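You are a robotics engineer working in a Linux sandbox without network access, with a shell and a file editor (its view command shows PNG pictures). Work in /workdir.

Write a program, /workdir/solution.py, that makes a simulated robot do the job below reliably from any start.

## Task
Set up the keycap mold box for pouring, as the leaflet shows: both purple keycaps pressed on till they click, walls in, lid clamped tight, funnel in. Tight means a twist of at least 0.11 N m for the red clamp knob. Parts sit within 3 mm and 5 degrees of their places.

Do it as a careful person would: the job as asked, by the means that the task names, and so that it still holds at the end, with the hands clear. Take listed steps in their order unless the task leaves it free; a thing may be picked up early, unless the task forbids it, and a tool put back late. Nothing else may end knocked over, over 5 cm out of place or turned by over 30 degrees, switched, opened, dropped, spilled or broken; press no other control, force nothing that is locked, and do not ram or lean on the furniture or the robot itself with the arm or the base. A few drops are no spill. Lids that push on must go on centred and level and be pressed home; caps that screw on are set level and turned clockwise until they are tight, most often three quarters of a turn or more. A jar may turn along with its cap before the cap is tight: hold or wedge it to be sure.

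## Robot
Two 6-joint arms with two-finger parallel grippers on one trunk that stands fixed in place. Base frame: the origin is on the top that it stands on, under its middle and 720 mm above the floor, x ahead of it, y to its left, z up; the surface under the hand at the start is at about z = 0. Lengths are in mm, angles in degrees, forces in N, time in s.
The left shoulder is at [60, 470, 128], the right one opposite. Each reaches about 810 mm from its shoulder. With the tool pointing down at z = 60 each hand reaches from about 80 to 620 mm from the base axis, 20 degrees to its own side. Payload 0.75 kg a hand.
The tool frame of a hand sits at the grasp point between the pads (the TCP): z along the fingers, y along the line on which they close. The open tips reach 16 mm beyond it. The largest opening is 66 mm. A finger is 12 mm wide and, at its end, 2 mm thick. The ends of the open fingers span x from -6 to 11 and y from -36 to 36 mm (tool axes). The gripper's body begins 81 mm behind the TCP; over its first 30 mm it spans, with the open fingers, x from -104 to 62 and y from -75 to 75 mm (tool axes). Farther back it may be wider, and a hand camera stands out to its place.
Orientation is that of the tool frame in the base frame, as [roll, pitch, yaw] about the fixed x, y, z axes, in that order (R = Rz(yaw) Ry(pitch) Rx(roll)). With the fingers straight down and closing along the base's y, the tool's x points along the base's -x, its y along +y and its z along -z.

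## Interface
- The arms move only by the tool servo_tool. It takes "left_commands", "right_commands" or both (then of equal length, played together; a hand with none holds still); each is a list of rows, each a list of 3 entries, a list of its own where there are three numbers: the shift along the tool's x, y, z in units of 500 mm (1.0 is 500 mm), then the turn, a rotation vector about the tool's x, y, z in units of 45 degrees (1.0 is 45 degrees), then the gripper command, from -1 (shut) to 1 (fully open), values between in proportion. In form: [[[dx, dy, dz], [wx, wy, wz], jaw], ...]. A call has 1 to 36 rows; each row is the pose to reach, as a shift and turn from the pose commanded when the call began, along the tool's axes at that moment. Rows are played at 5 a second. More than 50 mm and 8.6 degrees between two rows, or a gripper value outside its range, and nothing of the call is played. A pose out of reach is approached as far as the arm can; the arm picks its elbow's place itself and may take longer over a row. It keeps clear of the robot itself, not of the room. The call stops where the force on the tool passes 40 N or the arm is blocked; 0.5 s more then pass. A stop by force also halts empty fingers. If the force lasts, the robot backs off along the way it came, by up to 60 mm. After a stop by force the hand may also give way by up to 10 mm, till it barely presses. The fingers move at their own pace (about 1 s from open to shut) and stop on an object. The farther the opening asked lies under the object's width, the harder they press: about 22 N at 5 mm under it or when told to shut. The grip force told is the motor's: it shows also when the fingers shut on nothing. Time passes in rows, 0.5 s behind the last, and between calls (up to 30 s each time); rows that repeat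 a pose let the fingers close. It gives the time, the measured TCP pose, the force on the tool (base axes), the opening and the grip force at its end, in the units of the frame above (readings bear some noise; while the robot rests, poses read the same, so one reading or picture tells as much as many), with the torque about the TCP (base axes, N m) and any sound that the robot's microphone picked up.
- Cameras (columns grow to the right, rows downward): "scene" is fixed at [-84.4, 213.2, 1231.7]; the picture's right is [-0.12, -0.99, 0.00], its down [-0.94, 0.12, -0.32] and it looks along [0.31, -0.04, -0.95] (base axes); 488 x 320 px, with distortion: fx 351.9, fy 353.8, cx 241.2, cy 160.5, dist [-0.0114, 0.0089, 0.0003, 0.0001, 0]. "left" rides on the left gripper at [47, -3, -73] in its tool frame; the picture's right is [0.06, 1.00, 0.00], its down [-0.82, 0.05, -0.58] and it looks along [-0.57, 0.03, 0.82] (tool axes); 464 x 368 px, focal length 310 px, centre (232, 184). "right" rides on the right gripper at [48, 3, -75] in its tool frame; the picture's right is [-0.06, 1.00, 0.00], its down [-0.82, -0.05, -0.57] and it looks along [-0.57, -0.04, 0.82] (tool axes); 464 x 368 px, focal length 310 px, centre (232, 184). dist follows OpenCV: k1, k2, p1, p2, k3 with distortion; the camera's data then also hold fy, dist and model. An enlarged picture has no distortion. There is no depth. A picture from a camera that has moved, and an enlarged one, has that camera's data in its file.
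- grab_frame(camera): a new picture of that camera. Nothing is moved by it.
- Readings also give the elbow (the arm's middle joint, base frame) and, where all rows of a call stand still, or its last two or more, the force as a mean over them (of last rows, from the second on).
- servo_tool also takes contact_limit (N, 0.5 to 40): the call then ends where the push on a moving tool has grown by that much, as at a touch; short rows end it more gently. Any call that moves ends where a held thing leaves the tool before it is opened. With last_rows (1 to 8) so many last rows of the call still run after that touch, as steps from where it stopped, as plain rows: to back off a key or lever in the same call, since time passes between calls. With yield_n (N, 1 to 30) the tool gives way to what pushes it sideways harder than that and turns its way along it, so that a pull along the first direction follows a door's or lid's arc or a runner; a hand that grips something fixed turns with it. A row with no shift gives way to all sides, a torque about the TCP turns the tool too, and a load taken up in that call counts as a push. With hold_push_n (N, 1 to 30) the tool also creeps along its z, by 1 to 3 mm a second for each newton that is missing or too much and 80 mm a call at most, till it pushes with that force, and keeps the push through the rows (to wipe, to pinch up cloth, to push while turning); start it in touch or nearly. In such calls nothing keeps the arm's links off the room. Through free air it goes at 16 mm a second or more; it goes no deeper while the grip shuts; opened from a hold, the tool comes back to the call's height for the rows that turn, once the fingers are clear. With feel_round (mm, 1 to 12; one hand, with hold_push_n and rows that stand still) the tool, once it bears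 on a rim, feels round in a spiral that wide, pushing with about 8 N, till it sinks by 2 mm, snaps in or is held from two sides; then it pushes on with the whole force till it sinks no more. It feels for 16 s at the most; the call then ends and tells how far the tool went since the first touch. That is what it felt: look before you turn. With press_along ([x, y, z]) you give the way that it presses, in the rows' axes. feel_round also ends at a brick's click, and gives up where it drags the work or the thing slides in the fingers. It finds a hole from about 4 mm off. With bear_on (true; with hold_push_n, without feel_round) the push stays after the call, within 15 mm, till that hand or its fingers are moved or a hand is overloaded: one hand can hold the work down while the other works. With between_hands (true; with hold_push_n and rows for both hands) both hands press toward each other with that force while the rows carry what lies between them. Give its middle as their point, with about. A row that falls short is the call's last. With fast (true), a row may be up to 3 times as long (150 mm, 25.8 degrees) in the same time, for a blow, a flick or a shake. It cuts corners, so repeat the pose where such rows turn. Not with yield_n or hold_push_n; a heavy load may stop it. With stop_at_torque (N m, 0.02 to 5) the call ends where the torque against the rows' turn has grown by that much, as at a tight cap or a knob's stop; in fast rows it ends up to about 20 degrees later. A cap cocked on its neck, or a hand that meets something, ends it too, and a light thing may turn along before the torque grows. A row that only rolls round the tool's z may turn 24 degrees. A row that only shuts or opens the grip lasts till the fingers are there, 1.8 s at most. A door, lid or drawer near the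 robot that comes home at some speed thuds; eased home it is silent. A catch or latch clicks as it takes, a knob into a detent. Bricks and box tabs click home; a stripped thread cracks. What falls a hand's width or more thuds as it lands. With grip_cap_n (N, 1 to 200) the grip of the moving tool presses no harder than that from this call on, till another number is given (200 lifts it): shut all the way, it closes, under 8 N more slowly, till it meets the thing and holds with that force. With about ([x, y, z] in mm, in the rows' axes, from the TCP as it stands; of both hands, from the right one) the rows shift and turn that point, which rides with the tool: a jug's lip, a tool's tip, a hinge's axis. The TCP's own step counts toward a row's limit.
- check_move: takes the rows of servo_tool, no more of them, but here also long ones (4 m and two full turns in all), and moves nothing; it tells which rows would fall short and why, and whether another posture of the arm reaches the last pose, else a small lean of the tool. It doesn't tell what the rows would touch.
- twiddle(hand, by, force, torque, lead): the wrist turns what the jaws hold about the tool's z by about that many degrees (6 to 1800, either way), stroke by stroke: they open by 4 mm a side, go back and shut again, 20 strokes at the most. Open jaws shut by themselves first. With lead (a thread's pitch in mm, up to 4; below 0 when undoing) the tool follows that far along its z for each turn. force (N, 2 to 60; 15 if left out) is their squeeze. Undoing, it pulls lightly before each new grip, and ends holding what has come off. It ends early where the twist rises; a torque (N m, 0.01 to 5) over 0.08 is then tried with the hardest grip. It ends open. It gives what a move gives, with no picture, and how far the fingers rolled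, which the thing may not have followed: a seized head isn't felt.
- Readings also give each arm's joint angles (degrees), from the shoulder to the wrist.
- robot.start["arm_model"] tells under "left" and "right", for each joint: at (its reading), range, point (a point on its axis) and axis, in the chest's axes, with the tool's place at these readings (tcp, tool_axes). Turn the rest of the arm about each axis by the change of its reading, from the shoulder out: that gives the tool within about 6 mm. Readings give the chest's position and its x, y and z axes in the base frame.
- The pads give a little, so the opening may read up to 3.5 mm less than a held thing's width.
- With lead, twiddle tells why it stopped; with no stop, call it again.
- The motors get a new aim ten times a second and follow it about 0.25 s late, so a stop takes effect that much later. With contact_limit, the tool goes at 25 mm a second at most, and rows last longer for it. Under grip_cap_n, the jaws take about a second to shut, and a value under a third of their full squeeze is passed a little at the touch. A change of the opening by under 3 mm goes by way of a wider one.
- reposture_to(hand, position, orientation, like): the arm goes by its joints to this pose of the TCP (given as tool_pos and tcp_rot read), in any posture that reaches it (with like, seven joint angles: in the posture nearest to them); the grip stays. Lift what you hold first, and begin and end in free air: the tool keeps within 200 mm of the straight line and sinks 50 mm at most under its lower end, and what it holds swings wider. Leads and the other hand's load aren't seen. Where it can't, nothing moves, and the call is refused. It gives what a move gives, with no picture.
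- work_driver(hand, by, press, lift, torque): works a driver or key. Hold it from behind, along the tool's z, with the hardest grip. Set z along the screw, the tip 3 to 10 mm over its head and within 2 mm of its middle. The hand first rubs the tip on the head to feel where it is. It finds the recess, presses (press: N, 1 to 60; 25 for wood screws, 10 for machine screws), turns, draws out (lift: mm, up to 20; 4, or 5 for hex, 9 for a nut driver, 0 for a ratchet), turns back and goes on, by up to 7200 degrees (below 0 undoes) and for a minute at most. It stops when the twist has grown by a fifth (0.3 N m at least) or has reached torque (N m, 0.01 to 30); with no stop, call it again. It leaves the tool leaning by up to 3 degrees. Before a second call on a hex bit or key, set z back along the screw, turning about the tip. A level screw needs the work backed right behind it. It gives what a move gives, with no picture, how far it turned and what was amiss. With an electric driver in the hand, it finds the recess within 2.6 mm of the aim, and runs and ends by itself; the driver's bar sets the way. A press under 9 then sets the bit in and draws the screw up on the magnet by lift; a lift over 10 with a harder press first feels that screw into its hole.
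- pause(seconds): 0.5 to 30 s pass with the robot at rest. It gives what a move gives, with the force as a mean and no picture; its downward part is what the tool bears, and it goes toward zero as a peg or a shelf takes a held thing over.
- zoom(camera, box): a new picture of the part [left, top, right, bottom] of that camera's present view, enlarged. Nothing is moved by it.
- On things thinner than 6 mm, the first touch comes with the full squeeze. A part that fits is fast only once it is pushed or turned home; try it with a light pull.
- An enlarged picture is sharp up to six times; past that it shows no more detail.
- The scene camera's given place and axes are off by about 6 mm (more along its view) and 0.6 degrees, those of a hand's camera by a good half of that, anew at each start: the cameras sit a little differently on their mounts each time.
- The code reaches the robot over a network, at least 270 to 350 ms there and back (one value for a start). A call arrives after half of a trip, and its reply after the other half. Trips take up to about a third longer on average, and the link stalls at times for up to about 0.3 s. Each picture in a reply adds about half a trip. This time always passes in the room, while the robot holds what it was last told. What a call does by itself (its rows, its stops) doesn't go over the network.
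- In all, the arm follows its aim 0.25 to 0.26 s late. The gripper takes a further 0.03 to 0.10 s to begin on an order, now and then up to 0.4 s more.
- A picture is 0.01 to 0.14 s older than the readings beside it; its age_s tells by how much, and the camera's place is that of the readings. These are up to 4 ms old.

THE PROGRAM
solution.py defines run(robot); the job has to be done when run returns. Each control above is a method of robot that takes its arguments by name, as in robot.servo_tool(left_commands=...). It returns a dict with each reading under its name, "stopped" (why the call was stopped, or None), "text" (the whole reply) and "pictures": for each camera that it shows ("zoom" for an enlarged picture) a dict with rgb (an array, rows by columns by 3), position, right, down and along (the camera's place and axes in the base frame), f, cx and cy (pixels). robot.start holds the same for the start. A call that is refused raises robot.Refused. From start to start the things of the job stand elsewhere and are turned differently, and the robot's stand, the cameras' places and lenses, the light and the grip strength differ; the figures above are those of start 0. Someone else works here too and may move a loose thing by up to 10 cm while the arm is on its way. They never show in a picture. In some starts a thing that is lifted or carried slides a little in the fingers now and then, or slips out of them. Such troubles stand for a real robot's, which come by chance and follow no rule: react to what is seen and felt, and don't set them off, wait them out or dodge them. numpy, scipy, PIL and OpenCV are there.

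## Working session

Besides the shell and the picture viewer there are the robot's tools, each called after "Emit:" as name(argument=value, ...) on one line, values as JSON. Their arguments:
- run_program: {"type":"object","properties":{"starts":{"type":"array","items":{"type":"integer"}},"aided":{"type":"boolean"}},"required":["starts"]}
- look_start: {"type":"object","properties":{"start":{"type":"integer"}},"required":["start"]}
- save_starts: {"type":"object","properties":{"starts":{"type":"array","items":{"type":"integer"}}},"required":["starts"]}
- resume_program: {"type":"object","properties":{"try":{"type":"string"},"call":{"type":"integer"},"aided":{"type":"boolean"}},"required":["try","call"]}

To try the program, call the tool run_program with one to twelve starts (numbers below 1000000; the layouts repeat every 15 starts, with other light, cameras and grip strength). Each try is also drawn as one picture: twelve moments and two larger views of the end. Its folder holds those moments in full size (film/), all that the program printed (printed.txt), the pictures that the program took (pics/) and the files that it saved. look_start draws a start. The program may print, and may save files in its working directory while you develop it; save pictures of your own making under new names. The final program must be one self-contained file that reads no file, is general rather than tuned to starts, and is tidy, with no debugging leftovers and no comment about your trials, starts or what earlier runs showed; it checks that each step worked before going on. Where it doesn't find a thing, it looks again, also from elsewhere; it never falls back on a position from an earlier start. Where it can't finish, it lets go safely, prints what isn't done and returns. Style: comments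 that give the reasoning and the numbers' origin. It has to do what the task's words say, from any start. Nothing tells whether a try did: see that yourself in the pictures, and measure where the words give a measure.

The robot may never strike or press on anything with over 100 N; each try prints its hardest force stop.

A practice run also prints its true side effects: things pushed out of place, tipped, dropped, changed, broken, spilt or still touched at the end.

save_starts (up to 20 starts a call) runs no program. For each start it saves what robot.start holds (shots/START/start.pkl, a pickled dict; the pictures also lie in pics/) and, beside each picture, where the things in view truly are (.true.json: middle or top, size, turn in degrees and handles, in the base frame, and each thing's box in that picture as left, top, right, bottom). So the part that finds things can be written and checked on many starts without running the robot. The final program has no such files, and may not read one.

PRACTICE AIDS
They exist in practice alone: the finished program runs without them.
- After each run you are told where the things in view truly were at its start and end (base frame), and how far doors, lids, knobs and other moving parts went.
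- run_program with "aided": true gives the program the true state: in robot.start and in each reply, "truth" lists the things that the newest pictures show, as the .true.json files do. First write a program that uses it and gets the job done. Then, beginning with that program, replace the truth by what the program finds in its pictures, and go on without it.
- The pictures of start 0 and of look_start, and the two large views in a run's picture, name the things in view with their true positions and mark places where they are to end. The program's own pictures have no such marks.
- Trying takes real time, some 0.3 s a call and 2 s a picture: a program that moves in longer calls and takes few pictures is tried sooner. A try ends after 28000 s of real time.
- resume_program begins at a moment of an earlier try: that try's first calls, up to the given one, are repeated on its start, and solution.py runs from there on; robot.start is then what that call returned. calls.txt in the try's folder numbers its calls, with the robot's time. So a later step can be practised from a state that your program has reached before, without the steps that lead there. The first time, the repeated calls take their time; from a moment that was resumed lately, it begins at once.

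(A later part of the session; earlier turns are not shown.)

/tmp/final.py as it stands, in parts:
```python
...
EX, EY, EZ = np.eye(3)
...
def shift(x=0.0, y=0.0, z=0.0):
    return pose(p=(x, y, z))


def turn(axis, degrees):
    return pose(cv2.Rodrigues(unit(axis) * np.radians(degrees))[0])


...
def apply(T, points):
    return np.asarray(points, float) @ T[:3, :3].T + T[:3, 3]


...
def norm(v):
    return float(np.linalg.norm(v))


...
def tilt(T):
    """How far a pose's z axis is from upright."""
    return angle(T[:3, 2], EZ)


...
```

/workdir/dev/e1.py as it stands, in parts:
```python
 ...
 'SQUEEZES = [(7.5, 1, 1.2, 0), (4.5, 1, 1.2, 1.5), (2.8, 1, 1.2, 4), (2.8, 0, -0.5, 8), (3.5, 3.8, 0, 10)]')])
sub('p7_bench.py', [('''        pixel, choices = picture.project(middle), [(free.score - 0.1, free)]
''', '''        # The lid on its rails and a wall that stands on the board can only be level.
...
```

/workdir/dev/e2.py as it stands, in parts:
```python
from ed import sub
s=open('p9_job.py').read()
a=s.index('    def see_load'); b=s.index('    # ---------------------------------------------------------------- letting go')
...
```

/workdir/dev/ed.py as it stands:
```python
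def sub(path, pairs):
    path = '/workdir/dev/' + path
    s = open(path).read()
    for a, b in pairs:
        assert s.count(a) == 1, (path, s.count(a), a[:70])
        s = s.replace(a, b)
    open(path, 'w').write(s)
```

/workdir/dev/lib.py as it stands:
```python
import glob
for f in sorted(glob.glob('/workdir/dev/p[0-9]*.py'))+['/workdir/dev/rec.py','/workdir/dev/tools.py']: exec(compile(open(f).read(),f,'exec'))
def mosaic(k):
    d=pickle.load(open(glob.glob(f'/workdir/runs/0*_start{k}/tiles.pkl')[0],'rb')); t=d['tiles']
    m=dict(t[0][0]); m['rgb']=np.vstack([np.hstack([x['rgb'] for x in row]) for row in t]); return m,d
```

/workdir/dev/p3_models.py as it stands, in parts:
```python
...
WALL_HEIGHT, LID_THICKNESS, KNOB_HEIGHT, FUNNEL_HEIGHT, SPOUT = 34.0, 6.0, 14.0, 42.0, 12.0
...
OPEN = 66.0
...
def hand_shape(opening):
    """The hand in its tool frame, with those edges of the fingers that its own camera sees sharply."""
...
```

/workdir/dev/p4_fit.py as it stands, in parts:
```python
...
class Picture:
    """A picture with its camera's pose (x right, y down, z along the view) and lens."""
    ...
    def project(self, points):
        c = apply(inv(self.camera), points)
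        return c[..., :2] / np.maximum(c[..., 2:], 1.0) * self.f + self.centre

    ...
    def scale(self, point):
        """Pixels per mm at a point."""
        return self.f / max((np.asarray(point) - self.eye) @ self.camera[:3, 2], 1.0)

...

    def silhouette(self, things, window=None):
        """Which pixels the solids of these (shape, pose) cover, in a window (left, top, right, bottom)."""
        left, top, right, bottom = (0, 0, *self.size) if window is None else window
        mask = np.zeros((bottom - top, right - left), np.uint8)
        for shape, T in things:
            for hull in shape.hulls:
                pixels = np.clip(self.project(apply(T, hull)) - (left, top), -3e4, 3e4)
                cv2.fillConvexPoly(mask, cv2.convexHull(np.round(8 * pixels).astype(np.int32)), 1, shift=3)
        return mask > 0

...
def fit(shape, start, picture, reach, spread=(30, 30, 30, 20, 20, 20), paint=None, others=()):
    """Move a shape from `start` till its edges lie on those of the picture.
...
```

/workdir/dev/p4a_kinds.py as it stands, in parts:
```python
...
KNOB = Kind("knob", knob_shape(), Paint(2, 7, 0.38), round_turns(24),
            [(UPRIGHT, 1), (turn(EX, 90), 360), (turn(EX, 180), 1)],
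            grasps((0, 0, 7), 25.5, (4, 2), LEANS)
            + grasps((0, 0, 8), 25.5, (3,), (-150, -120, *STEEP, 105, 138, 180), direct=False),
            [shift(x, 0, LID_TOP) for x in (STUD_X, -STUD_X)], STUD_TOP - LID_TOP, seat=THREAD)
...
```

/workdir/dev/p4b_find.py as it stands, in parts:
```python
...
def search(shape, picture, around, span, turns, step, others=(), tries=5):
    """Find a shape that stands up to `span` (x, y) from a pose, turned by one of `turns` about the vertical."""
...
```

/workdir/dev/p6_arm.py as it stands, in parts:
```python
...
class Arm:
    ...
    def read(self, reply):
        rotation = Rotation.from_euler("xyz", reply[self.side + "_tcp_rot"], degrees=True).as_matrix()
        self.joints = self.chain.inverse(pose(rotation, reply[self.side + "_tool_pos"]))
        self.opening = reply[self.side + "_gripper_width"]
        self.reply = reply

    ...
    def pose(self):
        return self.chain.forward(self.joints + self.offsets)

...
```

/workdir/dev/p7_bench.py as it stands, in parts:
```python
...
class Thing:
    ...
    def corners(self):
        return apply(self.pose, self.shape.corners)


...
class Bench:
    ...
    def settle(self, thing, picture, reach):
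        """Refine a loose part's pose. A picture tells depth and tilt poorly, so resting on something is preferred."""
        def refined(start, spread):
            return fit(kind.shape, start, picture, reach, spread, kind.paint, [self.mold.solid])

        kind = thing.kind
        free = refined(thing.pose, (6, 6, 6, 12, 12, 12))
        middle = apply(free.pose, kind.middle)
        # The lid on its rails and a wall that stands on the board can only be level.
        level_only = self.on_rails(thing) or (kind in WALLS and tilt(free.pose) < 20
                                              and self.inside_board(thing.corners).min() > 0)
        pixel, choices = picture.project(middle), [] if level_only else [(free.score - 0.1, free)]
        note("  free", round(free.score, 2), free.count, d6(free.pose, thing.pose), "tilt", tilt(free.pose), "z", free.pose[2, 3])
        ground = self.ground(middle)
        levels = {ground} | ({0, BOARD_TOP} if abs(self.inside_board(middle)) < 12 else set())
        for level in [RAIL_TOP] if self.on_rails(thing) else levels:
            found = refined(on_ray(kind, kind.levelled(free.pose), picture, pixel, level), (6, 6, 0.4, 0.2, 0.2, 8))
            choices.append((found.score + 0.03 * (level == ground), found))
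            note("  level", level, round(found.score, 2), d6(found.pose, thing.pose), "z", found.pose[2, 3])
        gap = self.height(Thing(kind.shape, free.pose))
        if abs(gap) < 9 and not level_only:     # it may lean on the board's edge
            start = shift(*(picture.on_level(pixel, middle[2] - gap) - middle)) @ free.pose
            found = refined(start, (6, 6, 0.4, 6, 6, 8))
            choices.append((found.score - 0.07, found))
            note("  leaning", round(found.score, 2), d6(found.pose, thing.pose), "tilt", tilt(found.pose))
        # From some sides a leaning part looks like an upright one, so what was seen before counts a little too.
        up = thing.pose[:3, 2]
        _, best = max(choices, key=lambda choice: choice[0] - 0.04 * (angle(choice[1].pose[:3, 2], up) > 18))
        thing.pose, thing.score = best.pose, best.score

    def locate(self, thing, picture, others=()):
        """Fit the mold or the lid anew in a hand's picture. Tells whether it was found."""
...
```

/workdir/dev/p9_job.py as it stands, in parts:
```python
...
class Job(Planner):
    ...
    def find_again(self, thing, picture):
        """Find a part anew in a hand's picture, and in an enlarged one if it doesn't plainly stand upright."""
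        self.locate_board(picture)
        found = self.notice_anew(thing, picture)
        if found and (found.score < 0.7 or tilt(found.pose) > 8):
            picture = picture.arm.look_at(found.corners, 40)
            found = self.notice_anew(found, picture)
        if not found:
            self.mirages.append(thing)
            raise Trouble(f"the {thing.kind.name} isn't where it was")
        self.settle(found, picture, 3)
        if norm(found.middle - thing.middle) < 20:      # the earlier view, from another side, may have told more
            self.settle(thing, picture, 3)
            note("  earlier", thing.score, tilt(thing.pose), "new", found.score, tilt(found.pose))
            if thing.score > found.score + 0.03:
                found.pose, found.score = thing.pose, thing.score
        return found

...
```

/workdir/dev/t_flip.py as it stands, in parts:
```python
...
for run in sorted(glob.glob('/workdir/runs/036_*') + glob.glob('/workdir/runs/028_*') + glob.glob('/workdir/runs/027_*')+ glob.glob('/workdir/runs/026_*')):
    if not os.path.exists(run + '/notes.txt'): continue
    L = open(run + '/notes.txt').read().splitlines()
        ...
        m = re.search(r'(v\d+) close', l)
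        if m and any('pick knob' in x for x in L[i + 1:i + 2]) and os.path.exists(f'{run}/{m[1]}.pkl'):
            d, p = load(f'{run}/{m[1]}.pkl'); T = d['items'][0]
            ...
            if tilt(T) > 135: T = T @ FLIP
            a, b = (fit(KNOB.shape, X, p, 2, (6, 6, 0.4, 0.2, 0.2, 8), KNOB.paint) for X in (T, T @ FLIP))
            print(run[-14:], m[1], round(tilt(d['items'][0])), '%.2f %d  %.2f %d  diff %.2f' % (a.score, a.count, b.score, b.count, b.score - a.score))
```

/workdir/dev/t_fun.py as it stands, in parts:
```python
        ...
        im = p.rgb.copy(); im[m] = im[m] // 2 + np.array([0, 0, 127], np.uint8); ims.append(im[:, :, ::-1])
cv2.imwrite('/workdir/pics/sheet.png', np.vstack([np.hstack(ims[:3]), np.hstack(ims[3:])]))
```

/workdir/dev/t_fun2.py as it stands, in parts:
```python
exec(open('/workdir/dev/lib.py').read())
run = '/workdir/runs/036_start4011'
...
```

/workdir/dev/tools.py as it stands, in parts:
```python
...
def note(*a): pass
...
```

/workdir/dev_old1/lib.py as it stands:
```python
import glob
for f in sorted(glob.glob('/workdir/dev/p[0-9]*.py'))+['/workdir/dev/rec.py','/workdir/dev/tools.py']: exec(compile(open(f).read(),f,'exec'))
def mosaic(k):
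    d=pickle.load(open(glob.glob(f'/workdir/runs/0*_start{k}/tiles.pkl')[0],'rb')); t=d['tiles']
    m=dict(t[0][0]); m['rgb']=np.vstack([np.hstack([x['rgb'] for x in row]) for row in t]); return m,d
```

```bash
cd /workdir/dev; python3 - <<'EOF'
from ed import sub
sub('p4_fit.py', [('''    def silhouette(self, things, window=None):''', '''    def before_lens(self, corners):
        """The corners of that part of a convex solid which is 5 mm or more in front of the camera."""
        depth = (corners - self.eye) @ self.camera[:3, 2:3] - 5
        front = depth[:, 0] > 0
        share = depth[front, None] / (depth[front, None] - depth[~front])
        cuts = corners[front, None] * (1 - share) + corners[~front] * share
        return np.vstack([corners[front], cuts.reshape(-1, 3)])

    def silhouette(self, things, window=None):'''),
('''            for hull in shape.hulls:
                pixels = np.clip(self.project(apply(T, hull)) - (left, top), -3e4, 3e4)
''', '''            for corners in filter(len, (self.before_lens(apply(T, hull)) for hull in shape.hulls)):
                pixels = np.clip(self.project(corners) - (left, top), -3e4, 3e4)
''')])
sub('p7_bench.py', [('''        thing.pose, thing.score = best.pose, best.score

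    def locate(''', '''        # Upside down, a knob shows all the edges of an upright one and its collar too, so that pose wins a near tie.
        if kind is KNOB and abs(best.pose[2, 2]) > 0.7:
            turned = refined(best.pose @ shift(z=KNOB_HEIGHT) @ turn(EX, 180), (6, 6, 0.4, 0.2, 0.2, 8))
            note("  other way up", round(turned.score, 2), "against", round(best.score, 2), "tilt", tilt(best.pose))
            best = max(best, turned, key=lambda found: found.score * (1 - 0.04 * found.pose[2, 2]))
        thing.pose, thing.score = best.pose, best.score

    def locate(''')])
sub('p9_job.py', [('''        if found and (found.score < 0.7 or tilt(found.pose) > 8):
''', '''        if found and (found.score < 0.7 or tilt(found.pose) > 8 or found.kind is KNOB):     # its two ends look alike
''')])
EOF
cat > t_flip2.py <<'EOF'
exec(open('/workdir/dev/lib.py').read())
import re, sys
def load(f):
    d = pickle.load(open(f, 'rb')); p = Picture(d['pic']); p.arm = True
    if d['tool'] is not None: p.blockers = [(hand_shape(round(min(d['opening'], OPEN))), d['tool'])]
    return d, p
FLIP = shift(z=14) @ turn(EX, 180)
ims = []; out = []
for run in sorted(glob.glob('/workdir/runs/03[46]_*') + glob.glob('/workdir/runs/02[2-8]_*')):
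    if not os.path.exists(run + '/notes.txt'): continue
    for l in open(run + '/notes.txt').read().splitlines():
        m = re.search(r'(v\d+) knob \[n', l)
        if m and os.path.exists(f'{run}/{m[1]}.pkl'):
            d, p = load(f'{run}/{m[1]}.pkl')
            if p.f < 400: continue
            T = min(d['items'][:-1] or d['items'], key=lambda T: norm(p.project(T[:3, 3]) - p.size / 2))
            if 45 < tilt(T) < 135: continue
            free = fit(KNOB.shape, T, p, 3, (6, 6, 6, 12, 12, 12), KNOB.paint)
            a = fit(KNOB.shape, free.pose, p, 3, (6, 6, 0.4, 6, 6, 8), KNOB.paint)
            b = fit(KNOB.shape, a.pose @ FLIP, p, 3, (6, 6, 0.4, 0.2, 0.2, 8), KNOB.paint)
            if tilt(T) > 135: a, b = b, a
            out.append(round(b.score / a.score, 2))
            if b.score / a.score > 0.82 or tilt(T) > 135:
                print(run[-14:], m[1], round(tilt(T)), '%.1f %.2f %d  %.2f %d  ratio %.2f' % (p.scale(T[:3, 3]), a.score, a.count, b.score, b.count, b.score / a.score))
                c = p.project(apply(T, KNOB.middle)).astype(int); im = cv2.getRectSubPix(p.rgb, (200, 200), (float(c[0]), float(c[1])))[:, :, ::-1].copy()
                cv2.putText(im, '%.2f' % (b.score / a.score), (4, 16), 0, .5, (255, 255, 255), 1); ims.append(im)
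print(len(out), sorted(out))
while len(ims) % 7: ims.append(ims[0] * 0)
cv2.imwrite('/workdir/pics/sheet.png', np.vstack([np.hstack(ims[i:i + 7]) for i in range(0, len(ims), 7)]))
EOF
OMP_NUM_THREADS=1 python3 t_flip2.py
```

```text
/026_start1005 v122 20 5.1 0.90 215  0.79 325  ratio 0.87
/026_start1007 v095 8 5.0 0.97 235  0.80 338  ratio 0.82
/036_start4006 v087 176 4.5 0.44 220  0.52 328  ratio 1.17
/036_start4006 v089 2 5.0 0.58 253  0.51 358  ratio 0.88
/036_start4006 v091 25 4.4 0.67 253  0.59 358  ratio 0.89
/036_start4006 v093 28 5.1 0.45 250  0.53 355  ratio 1.17
/036_start4006 v131 21 5.1 0.53 251  0.49 355  ratio 0.92
/036_start4006 v152 27 5.3 0.54 251  0.52 354  ratio 0.97
/036_start4006 v178 28 7.0 0.47 249  0.46 353  ratio 0.98
/036_start4006 v181 23 5.4 0.72 252  0.64 357  ratio 0.88
/036_start4008 v063 179 5.4 0.96 240  1.00 345  ratio 1.05
/036_start4009 v058 19 5.2 0.80 253  0.69 358  ratio 0.87
/036_start4009 v110 21 4.6 0.63 245  0.55 347  ratio 0.87
/036_start4011 v045 3 4.9 0.95 225  0.98 329  ratio 1.03
/036_start4014 v060 1 5.2 0.98 224  0.81 330  ratio 0.83
53 [0.7, 0.71, 0.72, 0.72, 0.72, 0.72, 0.73, 0.73, 0.74, 0.74, 0.74, 0.74, 0.74, 0.75, 0.75, 0.75, 0.75, 0.75, 0.76, 0.76, 0.77, 0.77, 0.77, 0.77, 0.77, 0.77, 0.78, 0.79, 0.79, 0.79, 0.8, 0.8, 0.81, 0.81, 0.81, 0.81, 0.82, 0.82, 0.82, 0.83, 0.87, 0.87, 0.87, 0.88, 0.88, 0.89, 0.92, 0.97, 0.98, 1.03, 1.05, 1.17, 1.17]
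```

View /workdir/pics/sheet.png

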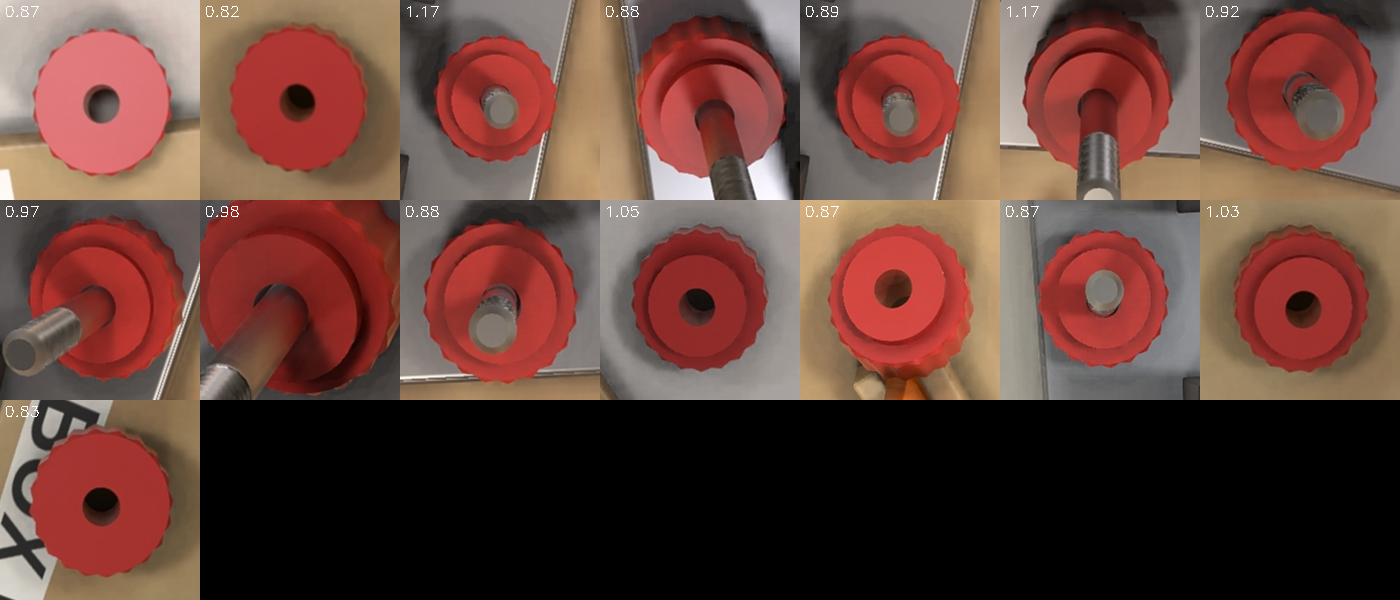

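```bash
cd /workdir/dev; sed -i 's/b = fit(KNOB.shape, a.pose @ FLIP, p, 3, (6, 6, 0.4, 0.2, 0.2, 8)/b = fit(KNOB.shape, a.pose @ FLIP, p, 3, (6, 6, 0.4, 6, 6, 8)/' t_flip2.py; OMP_NUM_THREADS=1 python3 t_flip2.py; sed 's/a, b = (fit(KNOB.shape, X, p, 2, (6, 6, 0.4, 0.2, 0.2, 8), KNOB.paint) for X in (T, T @ FLIP))/a = fit(KNOB.shape, T, p, 4, (6, 6, 0.4, 0.2, 0.2, 8), KNOB.paint); b = fit(KNOB.shape, a.pose @ FLIP, p, 4, (6, 6, 0.4, SP, SP, 8), KNOB.paint)/; s/b.score - a.score/b.score \/ a.score/; s/^rows = .*/SP = float(sys.argv[1])/' t_flip.py > t_flip3.py; for sp in 0.2 6; do OMP_NUM_THREADS=1 python3 t_flip3.py $sp | sort -k9 -n | tail -14; echo; done
```

```text
/026_start1007 v095 8 5.0 0.97 235  0.81 322  ratio 0.84
/036_start4006 v087 176 4.5 0.52 249  0.52 328  ratio 1.00
/036_start4006 v089 2 5.0 0.58 253  0.50 357  ratio 0.86
/036_start4006 v091 25 4.4 0.67 253  0.58 358  ratio 0.86
/036_start4006 v093 28 5.1 0.45 250  0.52 356  ratio 1.14
/036_start4006 v112 24 5.1 0.52 255  0.43 358  ratio 0.84
/036_start4006 v152 27 5.3 0.54 251  0.51 355  ratio 0.95
/036_start4006 v171 17 5.2 0.80 254  0.69 358  ratio 0.86
/036_start4006 v173 21 6.6 0.59 262  0.50 357  ratio 0.85
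/036_start4006 v178 28 7.0 0.47 249  0.46 354  ratio 0.98
/036_start4006 v179 28 5.8 0.54 251  0.51 352  ratio 0.94
/036_start4006 v181 23 5.4 0.72 252  0.61 357  ratio 0.85
/036_start4008 v063 179 5.4 0.95 223  1.00 345  ratio 1.05
/036_start4009 v058 19 5.2 0.80 253  0.68 355  ratio 0.85
/036_start4011 v045 3 4.9 0.95 225  1.00 343  ratio 1.05
/036_start4014 v060 1 5.2 0.98 224  0.81 330  ratio 0.83
53 [0.55, 0.69, 0.7, 0.72, 0.73, 0.73, 0.74, 0.74, 0.75, 0.75, 0.75, 0.76, 0.76, 0.76, 0.77, 0.77, 0.77, 0.77, 0.77, 0.77, 0.78, 0.78, 0.78, 0.78, 0.79, 0.79, 0.79, 0.79, 0.79, 0.79, 0.8, 0.8, 0.81, 0.81, 0.82, 0.82, 0.82, 0.83, 0.84, 0.84, 0.85, 0.85, 0.85, 0.86, 0.86, 0.86, 0.94, 0.95, 0.98, 1.0, 1.05, 1.05, 1.14]
/036_start4006 v153 18 0.83 252  0.60 357  diff 0.72
/028_start2010 v127 29 0.95 249  0.69 351  diff 0.73
/036_start4006 v113 2 0.88 248  0.64 354  diff 0.73
/028_start2018 v100 1 1.00 162  0.74 272  diff 0.74
/036_start4006 v094 2 0.90 247  0.69 353  diff 0.77
/026_start1009 v096 0 0.93 222  0.73 330  diff 0.78
/026_start1011 v089 3 0.97 196  0.78 306  diff 0.80
/028_start2013 v105 2 1.00 230  0.80 336  diff 0.80
/036_start4009 v059 1 0.87 162  0.80 272  diff 0.91
/036_start4006 v132 4 0.85 162  0.84 272  diff 1.00
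/036_start4011 v046 0 0.94 247  0.95 353  diff 1.02
/036_start4008 v064 180 0.96 216  1.00 324  diff 1.04
/036_start4009 v090 0 0.95 247  1.00 351  diff 1.06
/036_start4006 v067 0 0.92 247  1.00 352  diff 1.08

/026_start1011 v089 3 0.97 196  0.75 272  diff 0.77
/036_start4006 v113 2 0.88 248  0.67 352  diff 0.77
/028_start2018 v100 1 1.00 162  0.79 260  diff 0.79
/028_start2013 v105 2 1.00 230  0.81 323  diff 0.81
/026_start1009 v096 0 0.93 222  0.78 315  diff 0.83
/036_start4009 v050 0 0.97 222  0.81 306  diff 0.84
/036_start4006 v182 2 0.87 247  0.76 352  diff 0.87
/036_start4006 v094 2 0.90 247  0.79 353  diff 0.88
/036_start4009 v059 1 0.87 162  0.79 272  diff 0.90
/036_start4008 v064 180 0.96 216  1.00 328  diff 1.04
/036_start4011 v046 0 0.94 247  0.97 352  diff 1.04
/036_start4006 v132 4 0.85 162  0.90 329  diff 1.06
/036_start4009 v090 0 0.95 247  1.00 351  diff 1.06
/036_start4006 v067 0 0.92 247  0.99 352  diff 1.08
```

```bash
cd /workdir/dev; python3 final.py; wc /workdir/solution.py; mkdir -p /tmp/m1 /tmp/m2; (cd /tmp/m1; OMP_NUM_THREADS=1 timeout 500 python3 /workdir/dev/mock.py 0 2>&1 | tail -15) & (cd /tmp/m2; OMP_NUM_THREADS=1 timeout 500 python3 /workdir/dev/mock.py 7 2>&1 | tail -15); wait
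```

```text
unused top set()
unused attrs set()
unused methods set()
UNDEFINED in run {'trouble'}
UNDEFINED in persist {'error'}
2311 lines
  2311  15522 120611 /workdir/solution.py
The mold box is ready for pouring. Its knobs held 0.30 and 0.30 N m, as read.

time 60
long wall [ -0.  -23.8  31. ] short wall [-44.    0.2  31. ] long wall [ 0.1 24.  31. ] short wall [43.9 -0.1 31. ] lid [-0.3  0.1 51. ] funnel [-0.8  0.5 63. ] keycap [-15.1   0.1  25.9] knob [68.   0.  60.9] keycap [15.   0.1 25.9] knob [-68.    0.   60.9] The mold box is ready for pouring. Its knobs held 0.30 and 0.30 N m, as read.

time 63
long wall [  0.  -23.8  31. ] short wall [-43.8   0.1  31. ] long wall [-0.1 24.1 31. ] short wall [44.1  0.1 31. ] lid [ 0.6  0.2 51. ] funnel [-0.2  0.4 63. ] keycap [15.4 -0.  25.9] knob [68.   0.  60.9] keycap [-15.    0.   25.9] knob [-68.    0.   60.9] 
```

Emit:
run_program(starts=[5010,5011,5012,5013,5014,5015,5016,5017,5018,5019,5020,5021])

```text
start 5010: the program ran to its end; ended at 1002 s after 312 calls; force stops 0; side effects: none; picture: runs/037_start5010/film.png
truly, at the start (base frame, mm): mold box base middle [189.0, 39.0, 40.0], turned 103.0 degrees; long mold wall middle [328.0, 364.0, 24.0], turned -90.0 degrees; short mold wall middle [328.0, 272.0, 24.0], turned -90.0 degrees; long mold wall middle [273.0, 364.0, 24.0], turned -90.0 degrees; short mold wall middle [273.0, 272.0, 24.0], turned -90.0 degrees; white mold lid middle [309.0, -69.0, 18.0], turned -90.0 degrees; yellow pouring funnel middle [233.0, -150.0, 28.0], turned -22.0 degrees; purple master keycap middle [399.0, 240.0, 8.0], turned -17.0 degrees; red clamp knob middle [357.0, 109.0, 14.0], turned -110.0 degrees; purple master keycap middle [348.0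, 203.0, 15.0], turned -97.0 degrees; red clamp knob middle [150.0, 225.0, 11.0], turned 136.0 degrees; folded purple t-shirt middle [321.0, -331.0, 31.0], turned -89.0 degrees; folded purple t-shirt middle [314.0, -326.0, 10.0], turned -91.0 degrees; teal t-shirt middle [556.0, -339.0, 28.0]; leaflet middle [534.0, 548.0, 133.0], turned -85.0 degrees; mold box kit board middle [268.0, 134.0, 11.0], turned -90.0 degrees
truly, at the end (base frame, mm): mold box base middle [189.0, 39.0, 40.0], turned 103.0 degrees; long mold wall middle [328.0, 364.0, 24.0], turned -90.0 degrees; short mold wall middle [328.0, 272.0, 24.0], turned -90.0 degrees; long mold wall middle [273.0, 364.0, 24.0], turned -90.0 degrees; short mold wall middle [273.0, 272.0, 24.0], turned -90.0 degrees; white mold lid middle [309.0, -69.0, 18.0], turned -90.0 degrees; yellow pouring funnel middle [233.0, -150.0, 28.0], turned -22.0 degrees; purple master keycap middle [185.0, 53.0, 33.0], turned -77.0 degrees; red clamp knob middle [357.0, 109.0, 14.0], turned -110.0 degrees; purple master keycap middle [214.0, 70.0, 29.0], turned 129.0 degrees; red clamp knob middle [150.0, 224.0, 11.0], turned 137.0 degrees; orange t-shirt middle [308.0, 619.0, 28.0]; leaflet middle [534.0, 548.0, 133.0], turned -85.0 degrees; folded purple t-shirt middle [321.0, -331.0, 31.0], turned -89.0 degrees; folded purple t-shirt middle [314.0, -326.0, 10.0], turned -91.0 degrees
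Trying again, as the left arm was stopped on its way (stopped in row 35 (left hand): the held thing left the tool; the commanded pose is now the measured one).
Trying again, as the keycap isn't where it was.
Trying again, as the keycap isn't where it was.
Trying again, as the keycap isn't where it was.
Trying again, as the keycap isn't where it was.
Trying again, as the keycap isn't where it was.
Trying again, as the keycap isn't where it was.
Trying again, as the keycap isn't where it was.
Trying again, as the keycap isn't where it was.
Trying again, as the keycap isn't where it was.
Trying again, as the keycap isn't where it was.
Stopped, as the keycap isn't where it was. Not done: keycap in place, long wall in place, long wall in place, short wall in place, short wall in place, lid in place, knob in place, knob in place, knobs tight, funnel in place

start 5011: the program ran to its end; ended at 1412 s after 772 calls; force stops 0; side effects: none; picture: runs/037_start5011/film.png
truly, at the start (base frame, mm): mold box base middle [243.0, 150.0, 40.0], turned 82.0 degrees; long mold wall middle [332.0, 374.0, 24.0], turned -90.0 degrees; short mold wall middle [332.0, 282.0, 24.0], turned -90.0 degrees; long mold wall middle [277.0, 374.0, 24.0], turned -90.0 degrees; short mold wall middle [277.0, 282.0, 24.0], turned -90.0 degrees; white mold lid middle [312.0, -58.0, 18.0], turned -90.0 degrees; yellow pouring funnel middle [359.0, 99.0, 28.0], turned -73.0 degrees; purple master keycap middle [360.0, 344.0, 15.0], turned 130.0 degrees; red clamp knob middle [176.0, 26.0, 14.0], turned -153.0 degrees; purple master keycap middle [433.0, 190.0, 8.0], turned -163.0 degrees; red clamp knob middle [340.0, 217.0, 14.0], turned -128.0 degrees; folded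 purple t-shirt middle [321.0, -331.0, 31.0], turned -89.0 degrees; folded purple t-shirt middle [314.0, -326.0, 10.0], turned -91.0 degrees; teal t-shirt middle [556.0, -339.0, 28.0]; leaflet middle [523.0, 465.0, 133.0], turned -89.0 degrees; mold box kit board middle [272.0, 144.0, 11.0], turned -90.0 degrees
truly, at the end (base frame, mm): mold box base middle [244.0, 147.0, 40.0], turned 83.0 degrees; long mold wall middle [220.0, 149.0, 38.0], turned -97.0 degrees; white mold lid middle [243.0, 146.0, 58.0], turned -98.0 degrees; yellow pouring funnel middle [243.0, 146.0, 70.0], turned 22.0 degrees; red clamp knob middle [235.0, 79.0, 68.0], turned -75.0 degrees; purple master keycap middle [242.0, 132.0, 33.0], turned -98.0 degrees; red clamp knob middle [253.0, 214.0, 67.0], turned 94.0 degrees; orange t-shirt middle [308.0, 619.0, 28.0]; folded purple t-shirt middle [321.0, -331.0, 31.0], turned -89.0 degrees; leaflet middle [523.0, 465.0, 133.0], turned -89.0 degrees; folded purple t-shirt middle [314.0, -326.0, 10.0], turned -91.0 degrees
Trying again, as the keycap isn't where it was.
The mold box is ready for pouring. Its knobs held 0.42 and 0.25 N m, as read.

start 5012: the program ran to its end; ended at 1461 s after 866 calls; force stops 0; side effects: none; picture: runs/037_start5012/film.png
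truly, at the start (base frame, mm): mold box base middle [275.0, 140.0, 40.0], turned -90.0 degrees; long mold wall middle [335.0, 370.0, 24.0], turned -90.0 degrees; short mold wall middle [335.0, 278.0, 24.0], turned -90.0 degrees; long mold wall middle [280.0, 370.0, 24.0], turned -90.0 degrees; short mold wall middle [280.0, 278.0, 24.0], turned -90.0 degrees; white mold lid middle [315.0, -63.0, 18.0], turned -90.0 degrees; yellow pouring funnel middle [116.0, 79.0, 14.0], turned -75.0 degrees; purple master keycap middle [120.0, 260.0, 8.0], turned -90.0 degrees; red clamp knob middle [233.0, 256.0, 14.0], turned -43.0 degrees; purple master keycap middle [467.0, 204.0, 8.0], turned -54.0 degrees; red clamp knob middle [400.0, 177.0, 7.0], turned -163.0 degrees; folded purple t-shirt middle [321.0, -331.0, 31.0], turned -89.0 degrees; folded purple t-shirt middle [314.0, -326.0, 10.0], turned -91.0 degrees; teal t-shirt middle [556.0, -339.0, 28.0]; leaflet middle [525.0, 540.0, 133.0], turned -90.0 degrees; orange t-shirt middle [308.0, 619.0, 28.0]
truly, at the end (base frame, mm): mold box base middle [275.0, 141.0, 40.0], turned -92.0 degrees; long mold wall middle [299.0, 140.0, 38.0], turned -92.0 degrees; long mold wall middle [251.0, 141.0, 38.0], turned -92.0 degrees; white mold lid middle [274.0, 141.0, 58.0], turned -92.0 degrees; yellow pouring funnel middle [275.0, 140.0, 70.0], turned -63.0 degrees; red clamp knob middle [278.0, 209.0, 67.0], turned 174.0 degrees; red clamp knob middle [272.0, 73.0, 68.0], turned -169.0 degrees; orange t-shirt middle [308.0, 619.0, 28.0]; leaflet middle [525.0, 540.0, 133.0], turned -90.0 degrees; folded purple t-shirt middle [321.0, -331.0, 31.0], turned -89.0 degrees; folded purple t-shirt middle [314.0, -326.0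, 10.0], turned -91.0 degrees
The mold box is ready for pouring. Its knobs held 0.28 and 0.21 N m, as read.

start 5013: the program ran to its end; ended at 1539 s after 885 calls; force stops 0; side effects: none; picture: runs/037_start5013/film.png
truly, at the start (base frame, mm): mold box base middle [201.0, -51.0, 38.0], turned 0.0 degrees; long mold wall middle [360.0, 233.0, 24.0], turned -90.0 degrees; short mold wall middle [360.0, 141.0, 24.0], turned -90.0 degrees; long mold wall middle [305.0, 233.0, 24.0], turned -90.0 degrees; short mold wall middle [305.0, 141.0, 24.0], turned -90.0 degrees; white mold lid middle [338.0, -200.0, 18.0], turned -90.0 degrees; yellow pouring funnel middle [148.0, -154.0, 14.0], turned -151.0 degrees; purple master keycap middle [267.0, 339.0, 8.0], turned -65.0 degrees; red clamp knob middle [397.0, -256.0, 14.0], turned 112.0 degrees; purple master keycap middle [159.0, 247.0, 8.0], turned -22.0 degrees; red clamp knob middle [96.0, 25.0, 7.0], turned -104.0 degrees; mold box kit board middle [299.0, 3.0, 11.0], turned -90.0 degrees; folded purple t-shirt middle [320.0, -431.0, 31.0], turned -89.0 degrees; folded purple t-shirt middle [314.0, -426.0, 10.0], turned -91.0 degrees; leaflet middle [528.0, 409.0, 133.0], turned -91.0 degrees; teal t-shirt middle [556.0, -439.0, 28.0]
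truly, at the end (base frame, mm): mold box base middle [196.0, -55.0, 38.0], turned -8.0 degrees; long mold wall middle [200.0, -31.0, 36.0], turned 172.0 degrees; short mold wall middle [240.0, -61.0, 38.0], turned -98.0 degrees; long mold wall middle [193.0, -79.0, 36.0], turned 172.0 degrees; short mold wall middle [153.0, -49.0, 35.0], turned -98.0 degrees; white mold lid middle [196.0, -54.0, 56.0], turned 172.0 degrees; yellow pouring funnel middle [195.0, -54.0, 68.0], turned -97.0 degrees; purple master keycap middle [211.0, -57.0, 31.0], turned -99.0 degrees; red clamp knob middle [263.0, -64.0, 68.0], turned -142.0 degrees; purple master keycap middle [181.0, -53.0, 31.0], turned 82.0 degrees; red clamp knob middle [128.0, -46.0, 64.0], turned -20.0 degrees; orange t-shirt middle [308.0, 518.0, 28.0]; folded purple t-shirt middle [320.0, -431.0, 31.0], turned -89.0 degrees; folded purple t-shirt middle [314.0, -426.0, 10.0], turned -91.0 degrees
The mold box is ready for pouring. Its knobs held 0.30 and 0.31 N m, as read.

start 5014: the program ran to its end; ended at 1310 s after 753 calls; force stops 0; side effects: none; picture: runs/037_start5014/film.png
truly, at the start (base frame, mm): mold box base middle [307.0, 119.0, 40.0], turned 6.0 degrees; long mold wall middle [335.0, 370.0, 24.0], turned -90.0 degrees; short mold wall middle [335.0, 278.0, 24.0], turned -90.0 degrees; long mold wall middle [280.0, 370.0, 24.0], turned -90.0 degrees; short mold wall middle [280.0, 278.0, 24.0], turned -90.0 degrees; white mold lid middle [315.0, -63.0, 18.0], turned -90.0 degrees; yellow pouring funnel middle [151.0, 148.0, 21.0], turned -165.0 degrees; purple master keycap middle [91.0, 279.0, 8.0], turned -53.0 degrees; red clamp knob middle [167.0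, -133.0, 14.0], turned 115.0 degrees; purple master keycap middle [363.0, 225.0, 15.0], turned 83.0 degrees; red clamp knob middle [460.0, 179.0, 7.0], turned -177.0 degrees; folded purple t-shirt middle [321.0, -331.0, 31.0], turned -89.0 degrees; folded purple t-shirt middle [314.0, -326.0, 10.0], turned -91.0 degrees; teal t-shirt middle [556.0, -339.0, 28.0]; leaflet middle [549.0, 447.0, 133.0], turned -88.0 degrees; orange t-shirt middle [308.0, 619.0, 28.0]
truly, at the end (base frame, mm): mold box base middle [309.0, 117.0, 40.0], turned 3.0 degrees; long mold wall middle [308.0, 141.0, 38.0], turned -177.0 degrees; long mold wall middle [311.0, 93.0, 38.0], turned -177.0 degrees; white mold lid middle [309.0, 116.0, 58.0], turned 3.0 degrees; yellow pouring funnel middle [310.0, 116.0, 70.0], turned -161.0 degrees; red clamp knob middle [242.0, 113.0, 68.0], turned 34.0 degrees; red clamp knob middle [377.0, 121.0, 68.0], turned -28.0 degrees; orange t-shirt middle [308.0, 619.0, 28.0]; folded purple t-shirt middle [321.0, -331.0, 31.0], turned -89.0 degrees; folded purple t-shirt middle [314.0, -326.0, 10.0], turned -91.0 degrees
The mold box is ready for pouring. Its knobs held 0.32 and 0.23 N m, as read.

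start 5015: the program ran to its end; ended at 1601 s after 586 calls; force stops 0; side effects: none; picture: runs/037_start5015/film.png
truly, at the start (base frame, mm): mold box base middle [142.0, 171.0, 37.0], turned -98.0 degrees; long mold wall middle [335.0, 370.0, 24.0], turned -90.0 degrees; short mold wall middle [335.0, 278.0, 24.0], turned -90.0 degrees; long mold wall middle [280.0, 370.0, 24.0], turned -90.0 degrees; short mold wall middle [280.0, 278.0, 24.0], turned -90.0 degrees; white mold lid middle [315.0, -62.0, 18.0], turned -90.0 degrees; yellow pouring funnel middle [263.0, 152.0, 28.0], turned -152.0 degrees; purple master keycap middle [178.0, 450.0, 11.0], turned 83.0 degrees; red clamp knob middle [248.0, 262.0, 14.0], turned -68.0 degrees; purple master keycap middle [183.0, 504.0, 8.0], turned 135.0 degrees; red clamp knob middle [396.0, 162.0, 9.0], turned 47.0 degrees; folded purple t-shirt middle [321.0, -331.0, 31.0], turned -89.0 degrees; folded purple t-shirt middle [314.0, -326.0, 10.0], turned -91.0 degrees; teal t-shirt middle [556.0, -339.0, 28.0]; leaflet middle [540.0, 496.0, 133.0], turned -87.0 degrees; orange t-shirt middle [308.0, 619.0, 28.0]
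truly, at the end (base frame, mm): mold box base middle [143.0, 172.0, 37.0], turned -98.0 degrees; long mold wall middle [335.0, 370.0, 24.0], turned -90.0 degrees; short mold wall middle [335.0, 278.0, 24.0], turned -90.0 degrees; long mold wall middle [280.0, 370.0, 24.0], turned -90.0 degrees; short mold wall middle [280.0, 278.0, 24.0], turned -90.0 degrees; white mold lid middle [315.0, -63.0, 18.0], turned -90.0 degrees; yellow pouring funnel middle [263.0, 152.0, 28.0], turned -152.0 degrees; red clamp knob middle [248.0, 262.0, 14.0], turned -68.0 degrees; purple master keycap middle [145.0, 186.0, 30.0], turned -8.0 degrees; red clamp knob middle [396.0, 162.0, 9.0], turned 47.0 degrees; orange t-shirt middle [308.0, 618.0, 28.0]; folded purple t-shirt middle [321.0, -331.0, 31.0], turned -89.0 degrees; folded purple t-shirt middle [314.0, -326.0, 10.0], turned -91.0 degrees; leaflet middle [540.0, 496.0, 133.0], turned -87.0 degrees
Trying again, as the keycap isn't where it was.
Trying again, as the keycap isn't where it was.
Trying again, as no keycap is to be seen.
Trying again, as no keycap is to be seen.
Trying again, as no keycap is to be seen.
Trying again, as the keycap isn't where it was.
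Trying again, as the keycap isn't where it was.
Trying again, as no keycap is to be seen.
Trying again, as no keycap is to be seen.
Trying again, as no keycap is to be seen.
Stopped, as the keycap isn't where it was. Not done: keycap in place, long wall in place, long wall in place, short wall in place, short wall in place, lid in place, knob in place, knob in place, knobs tight, funnel in place

start 5016: the program ran to its end; ended at 1336 s after 713 calls; force stops 0; side effects: none; picture: runs/037_start5016/film.png
truly, at the start (base frame, mm): mold box base middle [107.0, 215.0, 38.0], turned 80.0 degrees; long mold wall middle [288.0, 437.0, 24.0], turned -90.0 degrees; short mold wall middle [289.0, 345.0, 24.0], turned -90.0 degrees; long mold wall middle [233.0, 437.0, 24.0], turned -90.0 degrees; short mold wall middle [234.0, 345.0, 24.0], turned -90.0 degrees; white mold lid middle [269.0, 4.0, 18.0], turned -90.0 degrees; yellow pouring funnel middle [139.0, -122.0, 21.0], turned 113.0 degrees; purple master keycap middle [403.0, 145.0, 8.0], turned 174.0 degrees; red clamp knob middle [309.0, 168.0, 14.0], turned 52.0 degrees; purple master keycap middle [320.0, 467.0, 15.0], turned 103.0 degrees; red clamp knob middle [79.0, 40.0, 7.0], turned 134.0 degrees; teal t-shirt middle [506.0, -289.0, 28.0]; leaflet middle [475.0, 590.0, 133.0], turned -90.0 degrees; folded purple t-shirt middle [271.0, -281.0, 31.0], turned -89.0 degrees; folded purple t-shirt middle [264.0, -276.0, 10.0], turned -91.0 degrees; orange t-shirt middle [258.0, 669.0, 28.0]
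truly, at the end (base frame, mm): mold box base middle [100.0, 212.0, 37.0], turned 79.0 degrees; long mold wall middle [76.0, 216.0, 33.0], turned -101.0 degrees; white mold lid middle [97.0, 212.0, 55.0], turned -101.0 degrees; yellow pouring funnel middle [95.0, 211.0, 67.0], turned 175.0 degrees; red clamp knob middle [84.0, 145.0, 65.0], turned -78.0 degrees; red clamp knob middle [110.0, 279.0, 65.0], turned 156.0 degrees; orange t-shirt middle [258.0, 669.0, 28.0]; leaflet middle [475.0, 590.0, 133.0], turned -90.0 degrees; folded purple t-shirt middle [271.0, -281.0, 31.0], turned -89.0 degrees
Trying again, as the keycap isn't where it was.
The mold box is ready for pouring. Its knobs held 0.33 and 0.29 N m, as read.

start 5017: the program ran to its end; ended at 1358 s after 764 calls; force stops 0; side effects: none; picture: runs/037_start5017/film.png
truly, at the start (base frame, mm): mold box base middle [224.0, 78.0, 39.0], turned 14.0 degrees; long mold wall middle [329.0, 345.0, 24.0], turned -87.0 degrees; short mold wall middle [333.0, 253.0, 24.0], turned -87.0 degrees; long mold wall middle [274.0, 343.0, 24.0], turned -87.0 degrees; short mold wall middle [278.0, 251.0, 24.0], turned -87.0 degrees; white mold lid middle [328.0, -88.0, 18.0], turned -87.0 degrees; yellow pouring funnel middle [209.0, -113.0, 21.0], turned -179.0 degrees; purple master keycap middle [275.0, 412.0, 15.0], turned 20.0 degrees; red clamp knob middle [235.0, 216.0, 14.0], turned -177.0 degrees; purple master keycap middle [301.0, 457.0, 8.0], turned -30.0 degrees; red clamp knob middle [363.0, 54.0, 14.0], turned -26.0 degrees; mold box kit board middle [279.0, 113.0, 11.0], turned -87.0 degrees; leaflet middle [553.0, 437.0, 133.0], turned -84.0 degrees; folded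 purple t-shirt middle [320.0, -331.0, 31.0], turned -89.0 degrees; folded purple t-shirt middle [314.0, -326.0, 10.0], turned -91.0 degrees; orange t-shirt middle [308.0, 618.0, 28.0]
truly, at the end (base frame, mm): mold box base middle [219.0, 78.0, 39.0], turned 10.0 degrees; long mold wall middle [223.0, 55.0, 37.0], turned 10.0 degrees; white mold lid middle [218.0, 79.0, 57.0], turned 10.0 degrees; yellow pouring funnel middle [218.0, 78.0, 69.0], turned -142.0 degrees; red clamp knob middle [152.0, 67.0, 66.0], turned -148.0 degrees; purple master keycap middle [205.0, 76.0, 31.0], turned -80.0 degrees; red clamp knob middle [286.0, 90.0, 68.0], turned 12.0 degrees; orange t-shirt middle [308.0, 618.0, 28.0]; folded purple t-shirt middle [320.0, -331.0, 31.0], turned -89.0 degrees; folded purple t-shirt middle [314.0, -326.0, 10.0], turned -91.0 degrees
The mold box is ready for pouring. Its knobs held 0.30 and 0.21 N m, as read.

start 5018: the program ran to its end; ended at 1300 s after 729 calls; force stops 0; side effects: none; picture: runs/037_start5018/film.png
truly, at the start (base frame, mm): mold box base middle [160.0, 141.0, 38.0], turned 170.0 degrees; long mold wall middle [335.0, 370.0, 24.0], turned -90.0 degrees; short mold wall middle [335.0, 278.0, 24.0], turned -90.0 degrees; long mold wall middle [280.0, 370.0, 24.0], turned -90.0 degrees; short mold wall middle [280.0, 278.0, 24.0], turned -90.0 degrees; white mold lid middle [315.0, -63.0, 18.0], turned -90.0 degrees; yellow pouring funnel middle [378.0, 145.0, 28.0], turned 22.0 degrees; purple master keycap middle [232.0, 264.0, 15.0], turned -76.0 degrees; red clamp knob middle [169.0, -24.0, 14.0], turned 85.0 degrees; purple master keycap middle [175.0, 423.0, 15.0], turned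 80.0 degrees; red clamp knob middle [206.0, -183.0, 7.0], turned -28.0 degrees; mold box kit board middle [275.0, 140.0, 11.0], turned -90.0 degrees; folded purple t-shirt middle [320.0, -331.0, 31.0], turned -89.0 degrees; folded purple t-shirt middle [314.0, -326.0, 10.0], turned -91.0 degrees; leaflet middle [528.0, 533.0, 133.0], turned -91.0 degrees; orange t-shirt middle [308.0, 618.0, 28.0]
truly, at the end (base frame, mm): mold box base middle [155.0, 146.0, 37.0], turned 164.0 degrees; white mold lid middle [153.0, 146.0, 55.0], turned -16.0 degrees; yellow pouring funnel middle [153.0, 146.0, 67.0], turned 85.0 degrees; purple master keycap middle [170.0, 142.0, 31.0], turned -106.0 degrees; red clamp knob middle [219.0, 128.0, 69.0], turned 155.0 degrees; red clamp knob middle [88.0, 165.0, 62.0], turned 1.0 degrees; orange t-shirt middle [308.0, 618.0, 28.0]; leaflet middle [528.0, 533.0, 133.0], turned -91.0 degrees; folded purple t-shirt middle [320.0, -331.0, 31.0], turned -89.0 degrees; folded purple t-shirt middle [314.0, -326.0, 10.0], turned -91.0 degrees
The mold box is ready for pouring. Its knobs held 0.38 and 0.29 N m, as read.

start 5019: the program ran to its end; ended at 1544 s after 920 calls; force stops 0; side effects: none; picture: runs/037_start5019/film.png
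truly, at the start (base frame, mm): mold box base middle [284.0, 123.0, 40.0], turned -91.0 degrees; long mold wall middle [349.0, 352.0, 24.0], turned -91.0 degrees; short mold wall middle [347.0, 260.0, 24.0], turned -91.0 degrees; long mold wall middle [294.0, 353.0, 24.0], turned -91.0 degrees; short mold wall middle [292.0, 261.0, 24.0], turned -91.0 degrees; white mold lid middle [320.0, -80.0, 18.0], turned -91.0 degrees; yellow pouring funnel middle [200.0, 57.0, 28.0], turned 6.0 degrees; purple master keycap middle [358.0, 58.0, 15.0], turned -162.0 degrees; red clamp knob middle [117.0, 24.0, 7.0], turned -51.0 degrees; purple master keycap middle [396.0, 413.0, 15.0], turned 155.0 degrees; red clamp knob middle [263.0, -65.0, 14.0], turned 24.0 degrees; mold box kit board middle [284.0, 123.0, 11.0], turned -91.0 degrees; folded purple t-shirt middle [321.0, -331.0, 31.0], turned -89.0 degrees; folded purple t-shirt middle [314.0, -326.0, 10.0], turned -91.0 degrees; leaflet middle [537.0, 526.0, 133.0], turned -87.0 degrees; orange t-shirt middle [308.0, 619.0, 28.0]
truly, at the end (base frame, mm): mold box base middle [283.0, 121.0, 40.0], turned -93.0 degrees; long mold wall middle [258.0, 122.0, 38.0], turned 87.0 degrees; white mold lid middle [282.0, 120.0, 58.0], turned -93.0 degrees; yellow pouring funnel middle [282.0, 120.0, 70.0], turned 86.0 degrees; red clamp knob middle [279.0, 53.0, 68.0], turned -44.0 degrees; purple master keycap middle [282.0, 106.0, 33.0], turned -3.0 degrees; red clamp knob middle [286.0, 189.0, 67.0], turned -83.0 degrees; orange t-shirt middle [308.0, 619.0, 28.0]; leaflet middle [537.0, 526.0, 133.0], turned -87.0 degrees; folded purple t-shirt middle [321.0, -331.0, 31.0], turned -89.0 degrees; folded purple t-shirt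 middle [314.0, -326.0, 10.0], turned -91.0 degrees
The mold box is ready for pouring. Its knobs held 0.29 and 0.30 N m, as read.

start 5020: the program ran to its end; ended at 1484 s after 849 calls; force stops 0; side effects: none; picture: runs/037_start5020/film.png
truly, at the start (base frame, mm): mold box base middle [159.0, 1.0, 38.0], turned -5.0 degrees; long mold wall middle [335.0, 370.0, 24.0], turned -90.0 degrees; short mold wall middle [335.0, 278.0, 24.0], turned -90.0 degrees; long mold wall middle [280.0, 370.0, 24.0], turned -90.0 degrees; short mold wall middle [280.0, 278.0, 24.0], turned -90.0 degrees; white mold lid middle [315.0, -63.0, 18.0], turned -90.0 degrees; yellow pouring funnel middle [382.0, 160.0, 28.0], turned -169.0 degrees; purple master keycap middle [180.0, 174.0, 15.0], turned 155.0 degrees; red clamp knob middle [127.0, -127.0, 7.0], turned -75.0 degrees; purple master keycap middle [67.0, 277.0, 8.0], turned 180.0 degrees; red clamp knob middle [242.0, -179.0, 7.0], turned 166.0 degrees; mold box kit board middle [275.0, 140.0, 11.0], turned -90.0 degrees; leaflet middle [559.0, 438.0, 133.0], turned -84.0 degrees; folded purple t-shirt middle [320.0, -331.0, 31.0], turned -89.0 degrees; folded purple t-shirt middle [314.0, -326.0, 10.0], turned -91.0 degrees; orange t-shirt middle [308.0, 618.0, 28.0]
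truly, at the end (base frame, mm): mold box base middle [184.0, 4.0, 39.0], turned -6.0 degrees; long mold wall middle [187.0, 28.0, 36.0], turned 174.0 degrees; white mold lid middle [183.0, 5.0, 56.0], turned 174.0 degrees; yellow pouring funnel middle [183.0, 4.0, 68.0], turned -156.0 degrees; purple master keycap middle [200.0, 2.0, 32.0], turned 174.0 degrees; red clamp knob middle [251.0, -3.0, 68.0], turned 114.0 degrees; red clamp knob middle [116.0, 10.0, 65.0], turned 155.0 degrees; orange t-shirt middle [308.0, 618.0, 28.0]; folded purple t-shirt middle [320.0, -331.0, 31.0], turned -89.0 degrees; folded purple t-shirt middle [314.0, -326.0, 10.0], turned -91.0 degrees
The mold box is ready for pouring. Its knobs held 0.25 and 0.21 N m, as read.

start 5021: the program ran to its end; ended at 1453 s after 819 calls; force stops 0; side effects: none; picture: runs/037_start5021/film.png
truly, at the start (base frame, mm): mold box base middle [139.0, 234.0, 37.0], turned -104.0 degrees; long mold wall middle [353.0, 236.0, 24.0], turned -91.0 degrees; short mold wall middle [351.0, 144.0, 24.0], turned -91.0 degrees; long mold wall middle [298.0, 237.0, 24.0], turned -91.0 degrees; short mold wall middle [296.0, 145.0, 24.0], turned -91.0 degrees; white mold lid middle [326.0, -196.0, 18.0], turned -91.0 degrees; yellow pouring funnel middle [154.0, -190.0, 21.0], turned -96.0 degrees; purple master keycap middle [341.0, 344.0, 8.0], turned 152.0 degrees; red clamp knob middle [222.0, 93.0, 14.0], turned 141.0 degrees; purple master keycap middle [219.0, -11.0, 15.0], turned 4.0 degrees; red clamp knob middle [358.0, 64.0, 14.0], turned 99.0 degrees; leaflet middle [525.0, 440.0, 133.0], turned -90.0 degrees; mold box kit board middle [289.0, 7.0, 11.0],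 turned -91.0 degrees; orange t-shirt middle [308.0, 518.0, 28.0]
truly, at the end (base frame, mm): mold box base middle [142.0, 233.0, 37.0], turned -110.0 degrees; long mold wall middle [119.0, 241.0, 34.0], turned -110.0 degrees; white mold lid middle [140.0, 232.0, 54.0], turned 70.0 degrees; yellow pouring funnel middle [140.0, 231.0, 66.0], turned -13.0 degrees; red clamp knob middle [164.0, 296.0, 67.0], turned -74.0 degrees; red clamp knob middle [118.0, 168.0, 62.0], turned 141.0 degrees; orange t-shirt middle [308.0, 518.0, 28.0]; folded purple t-shirt middle [320.0, -431.0, 31.0], turned -89.0 degrees; folded purple t-shirt middle [314.0, -426.0, 10.0], turned -91.0 degrees; leaflet middle [525.0, 440.0, 133.0], turned -90.0 degrees
The mold box is ready for pouring. Its knobs held 0.32 and 0.25 N m, as read.
```

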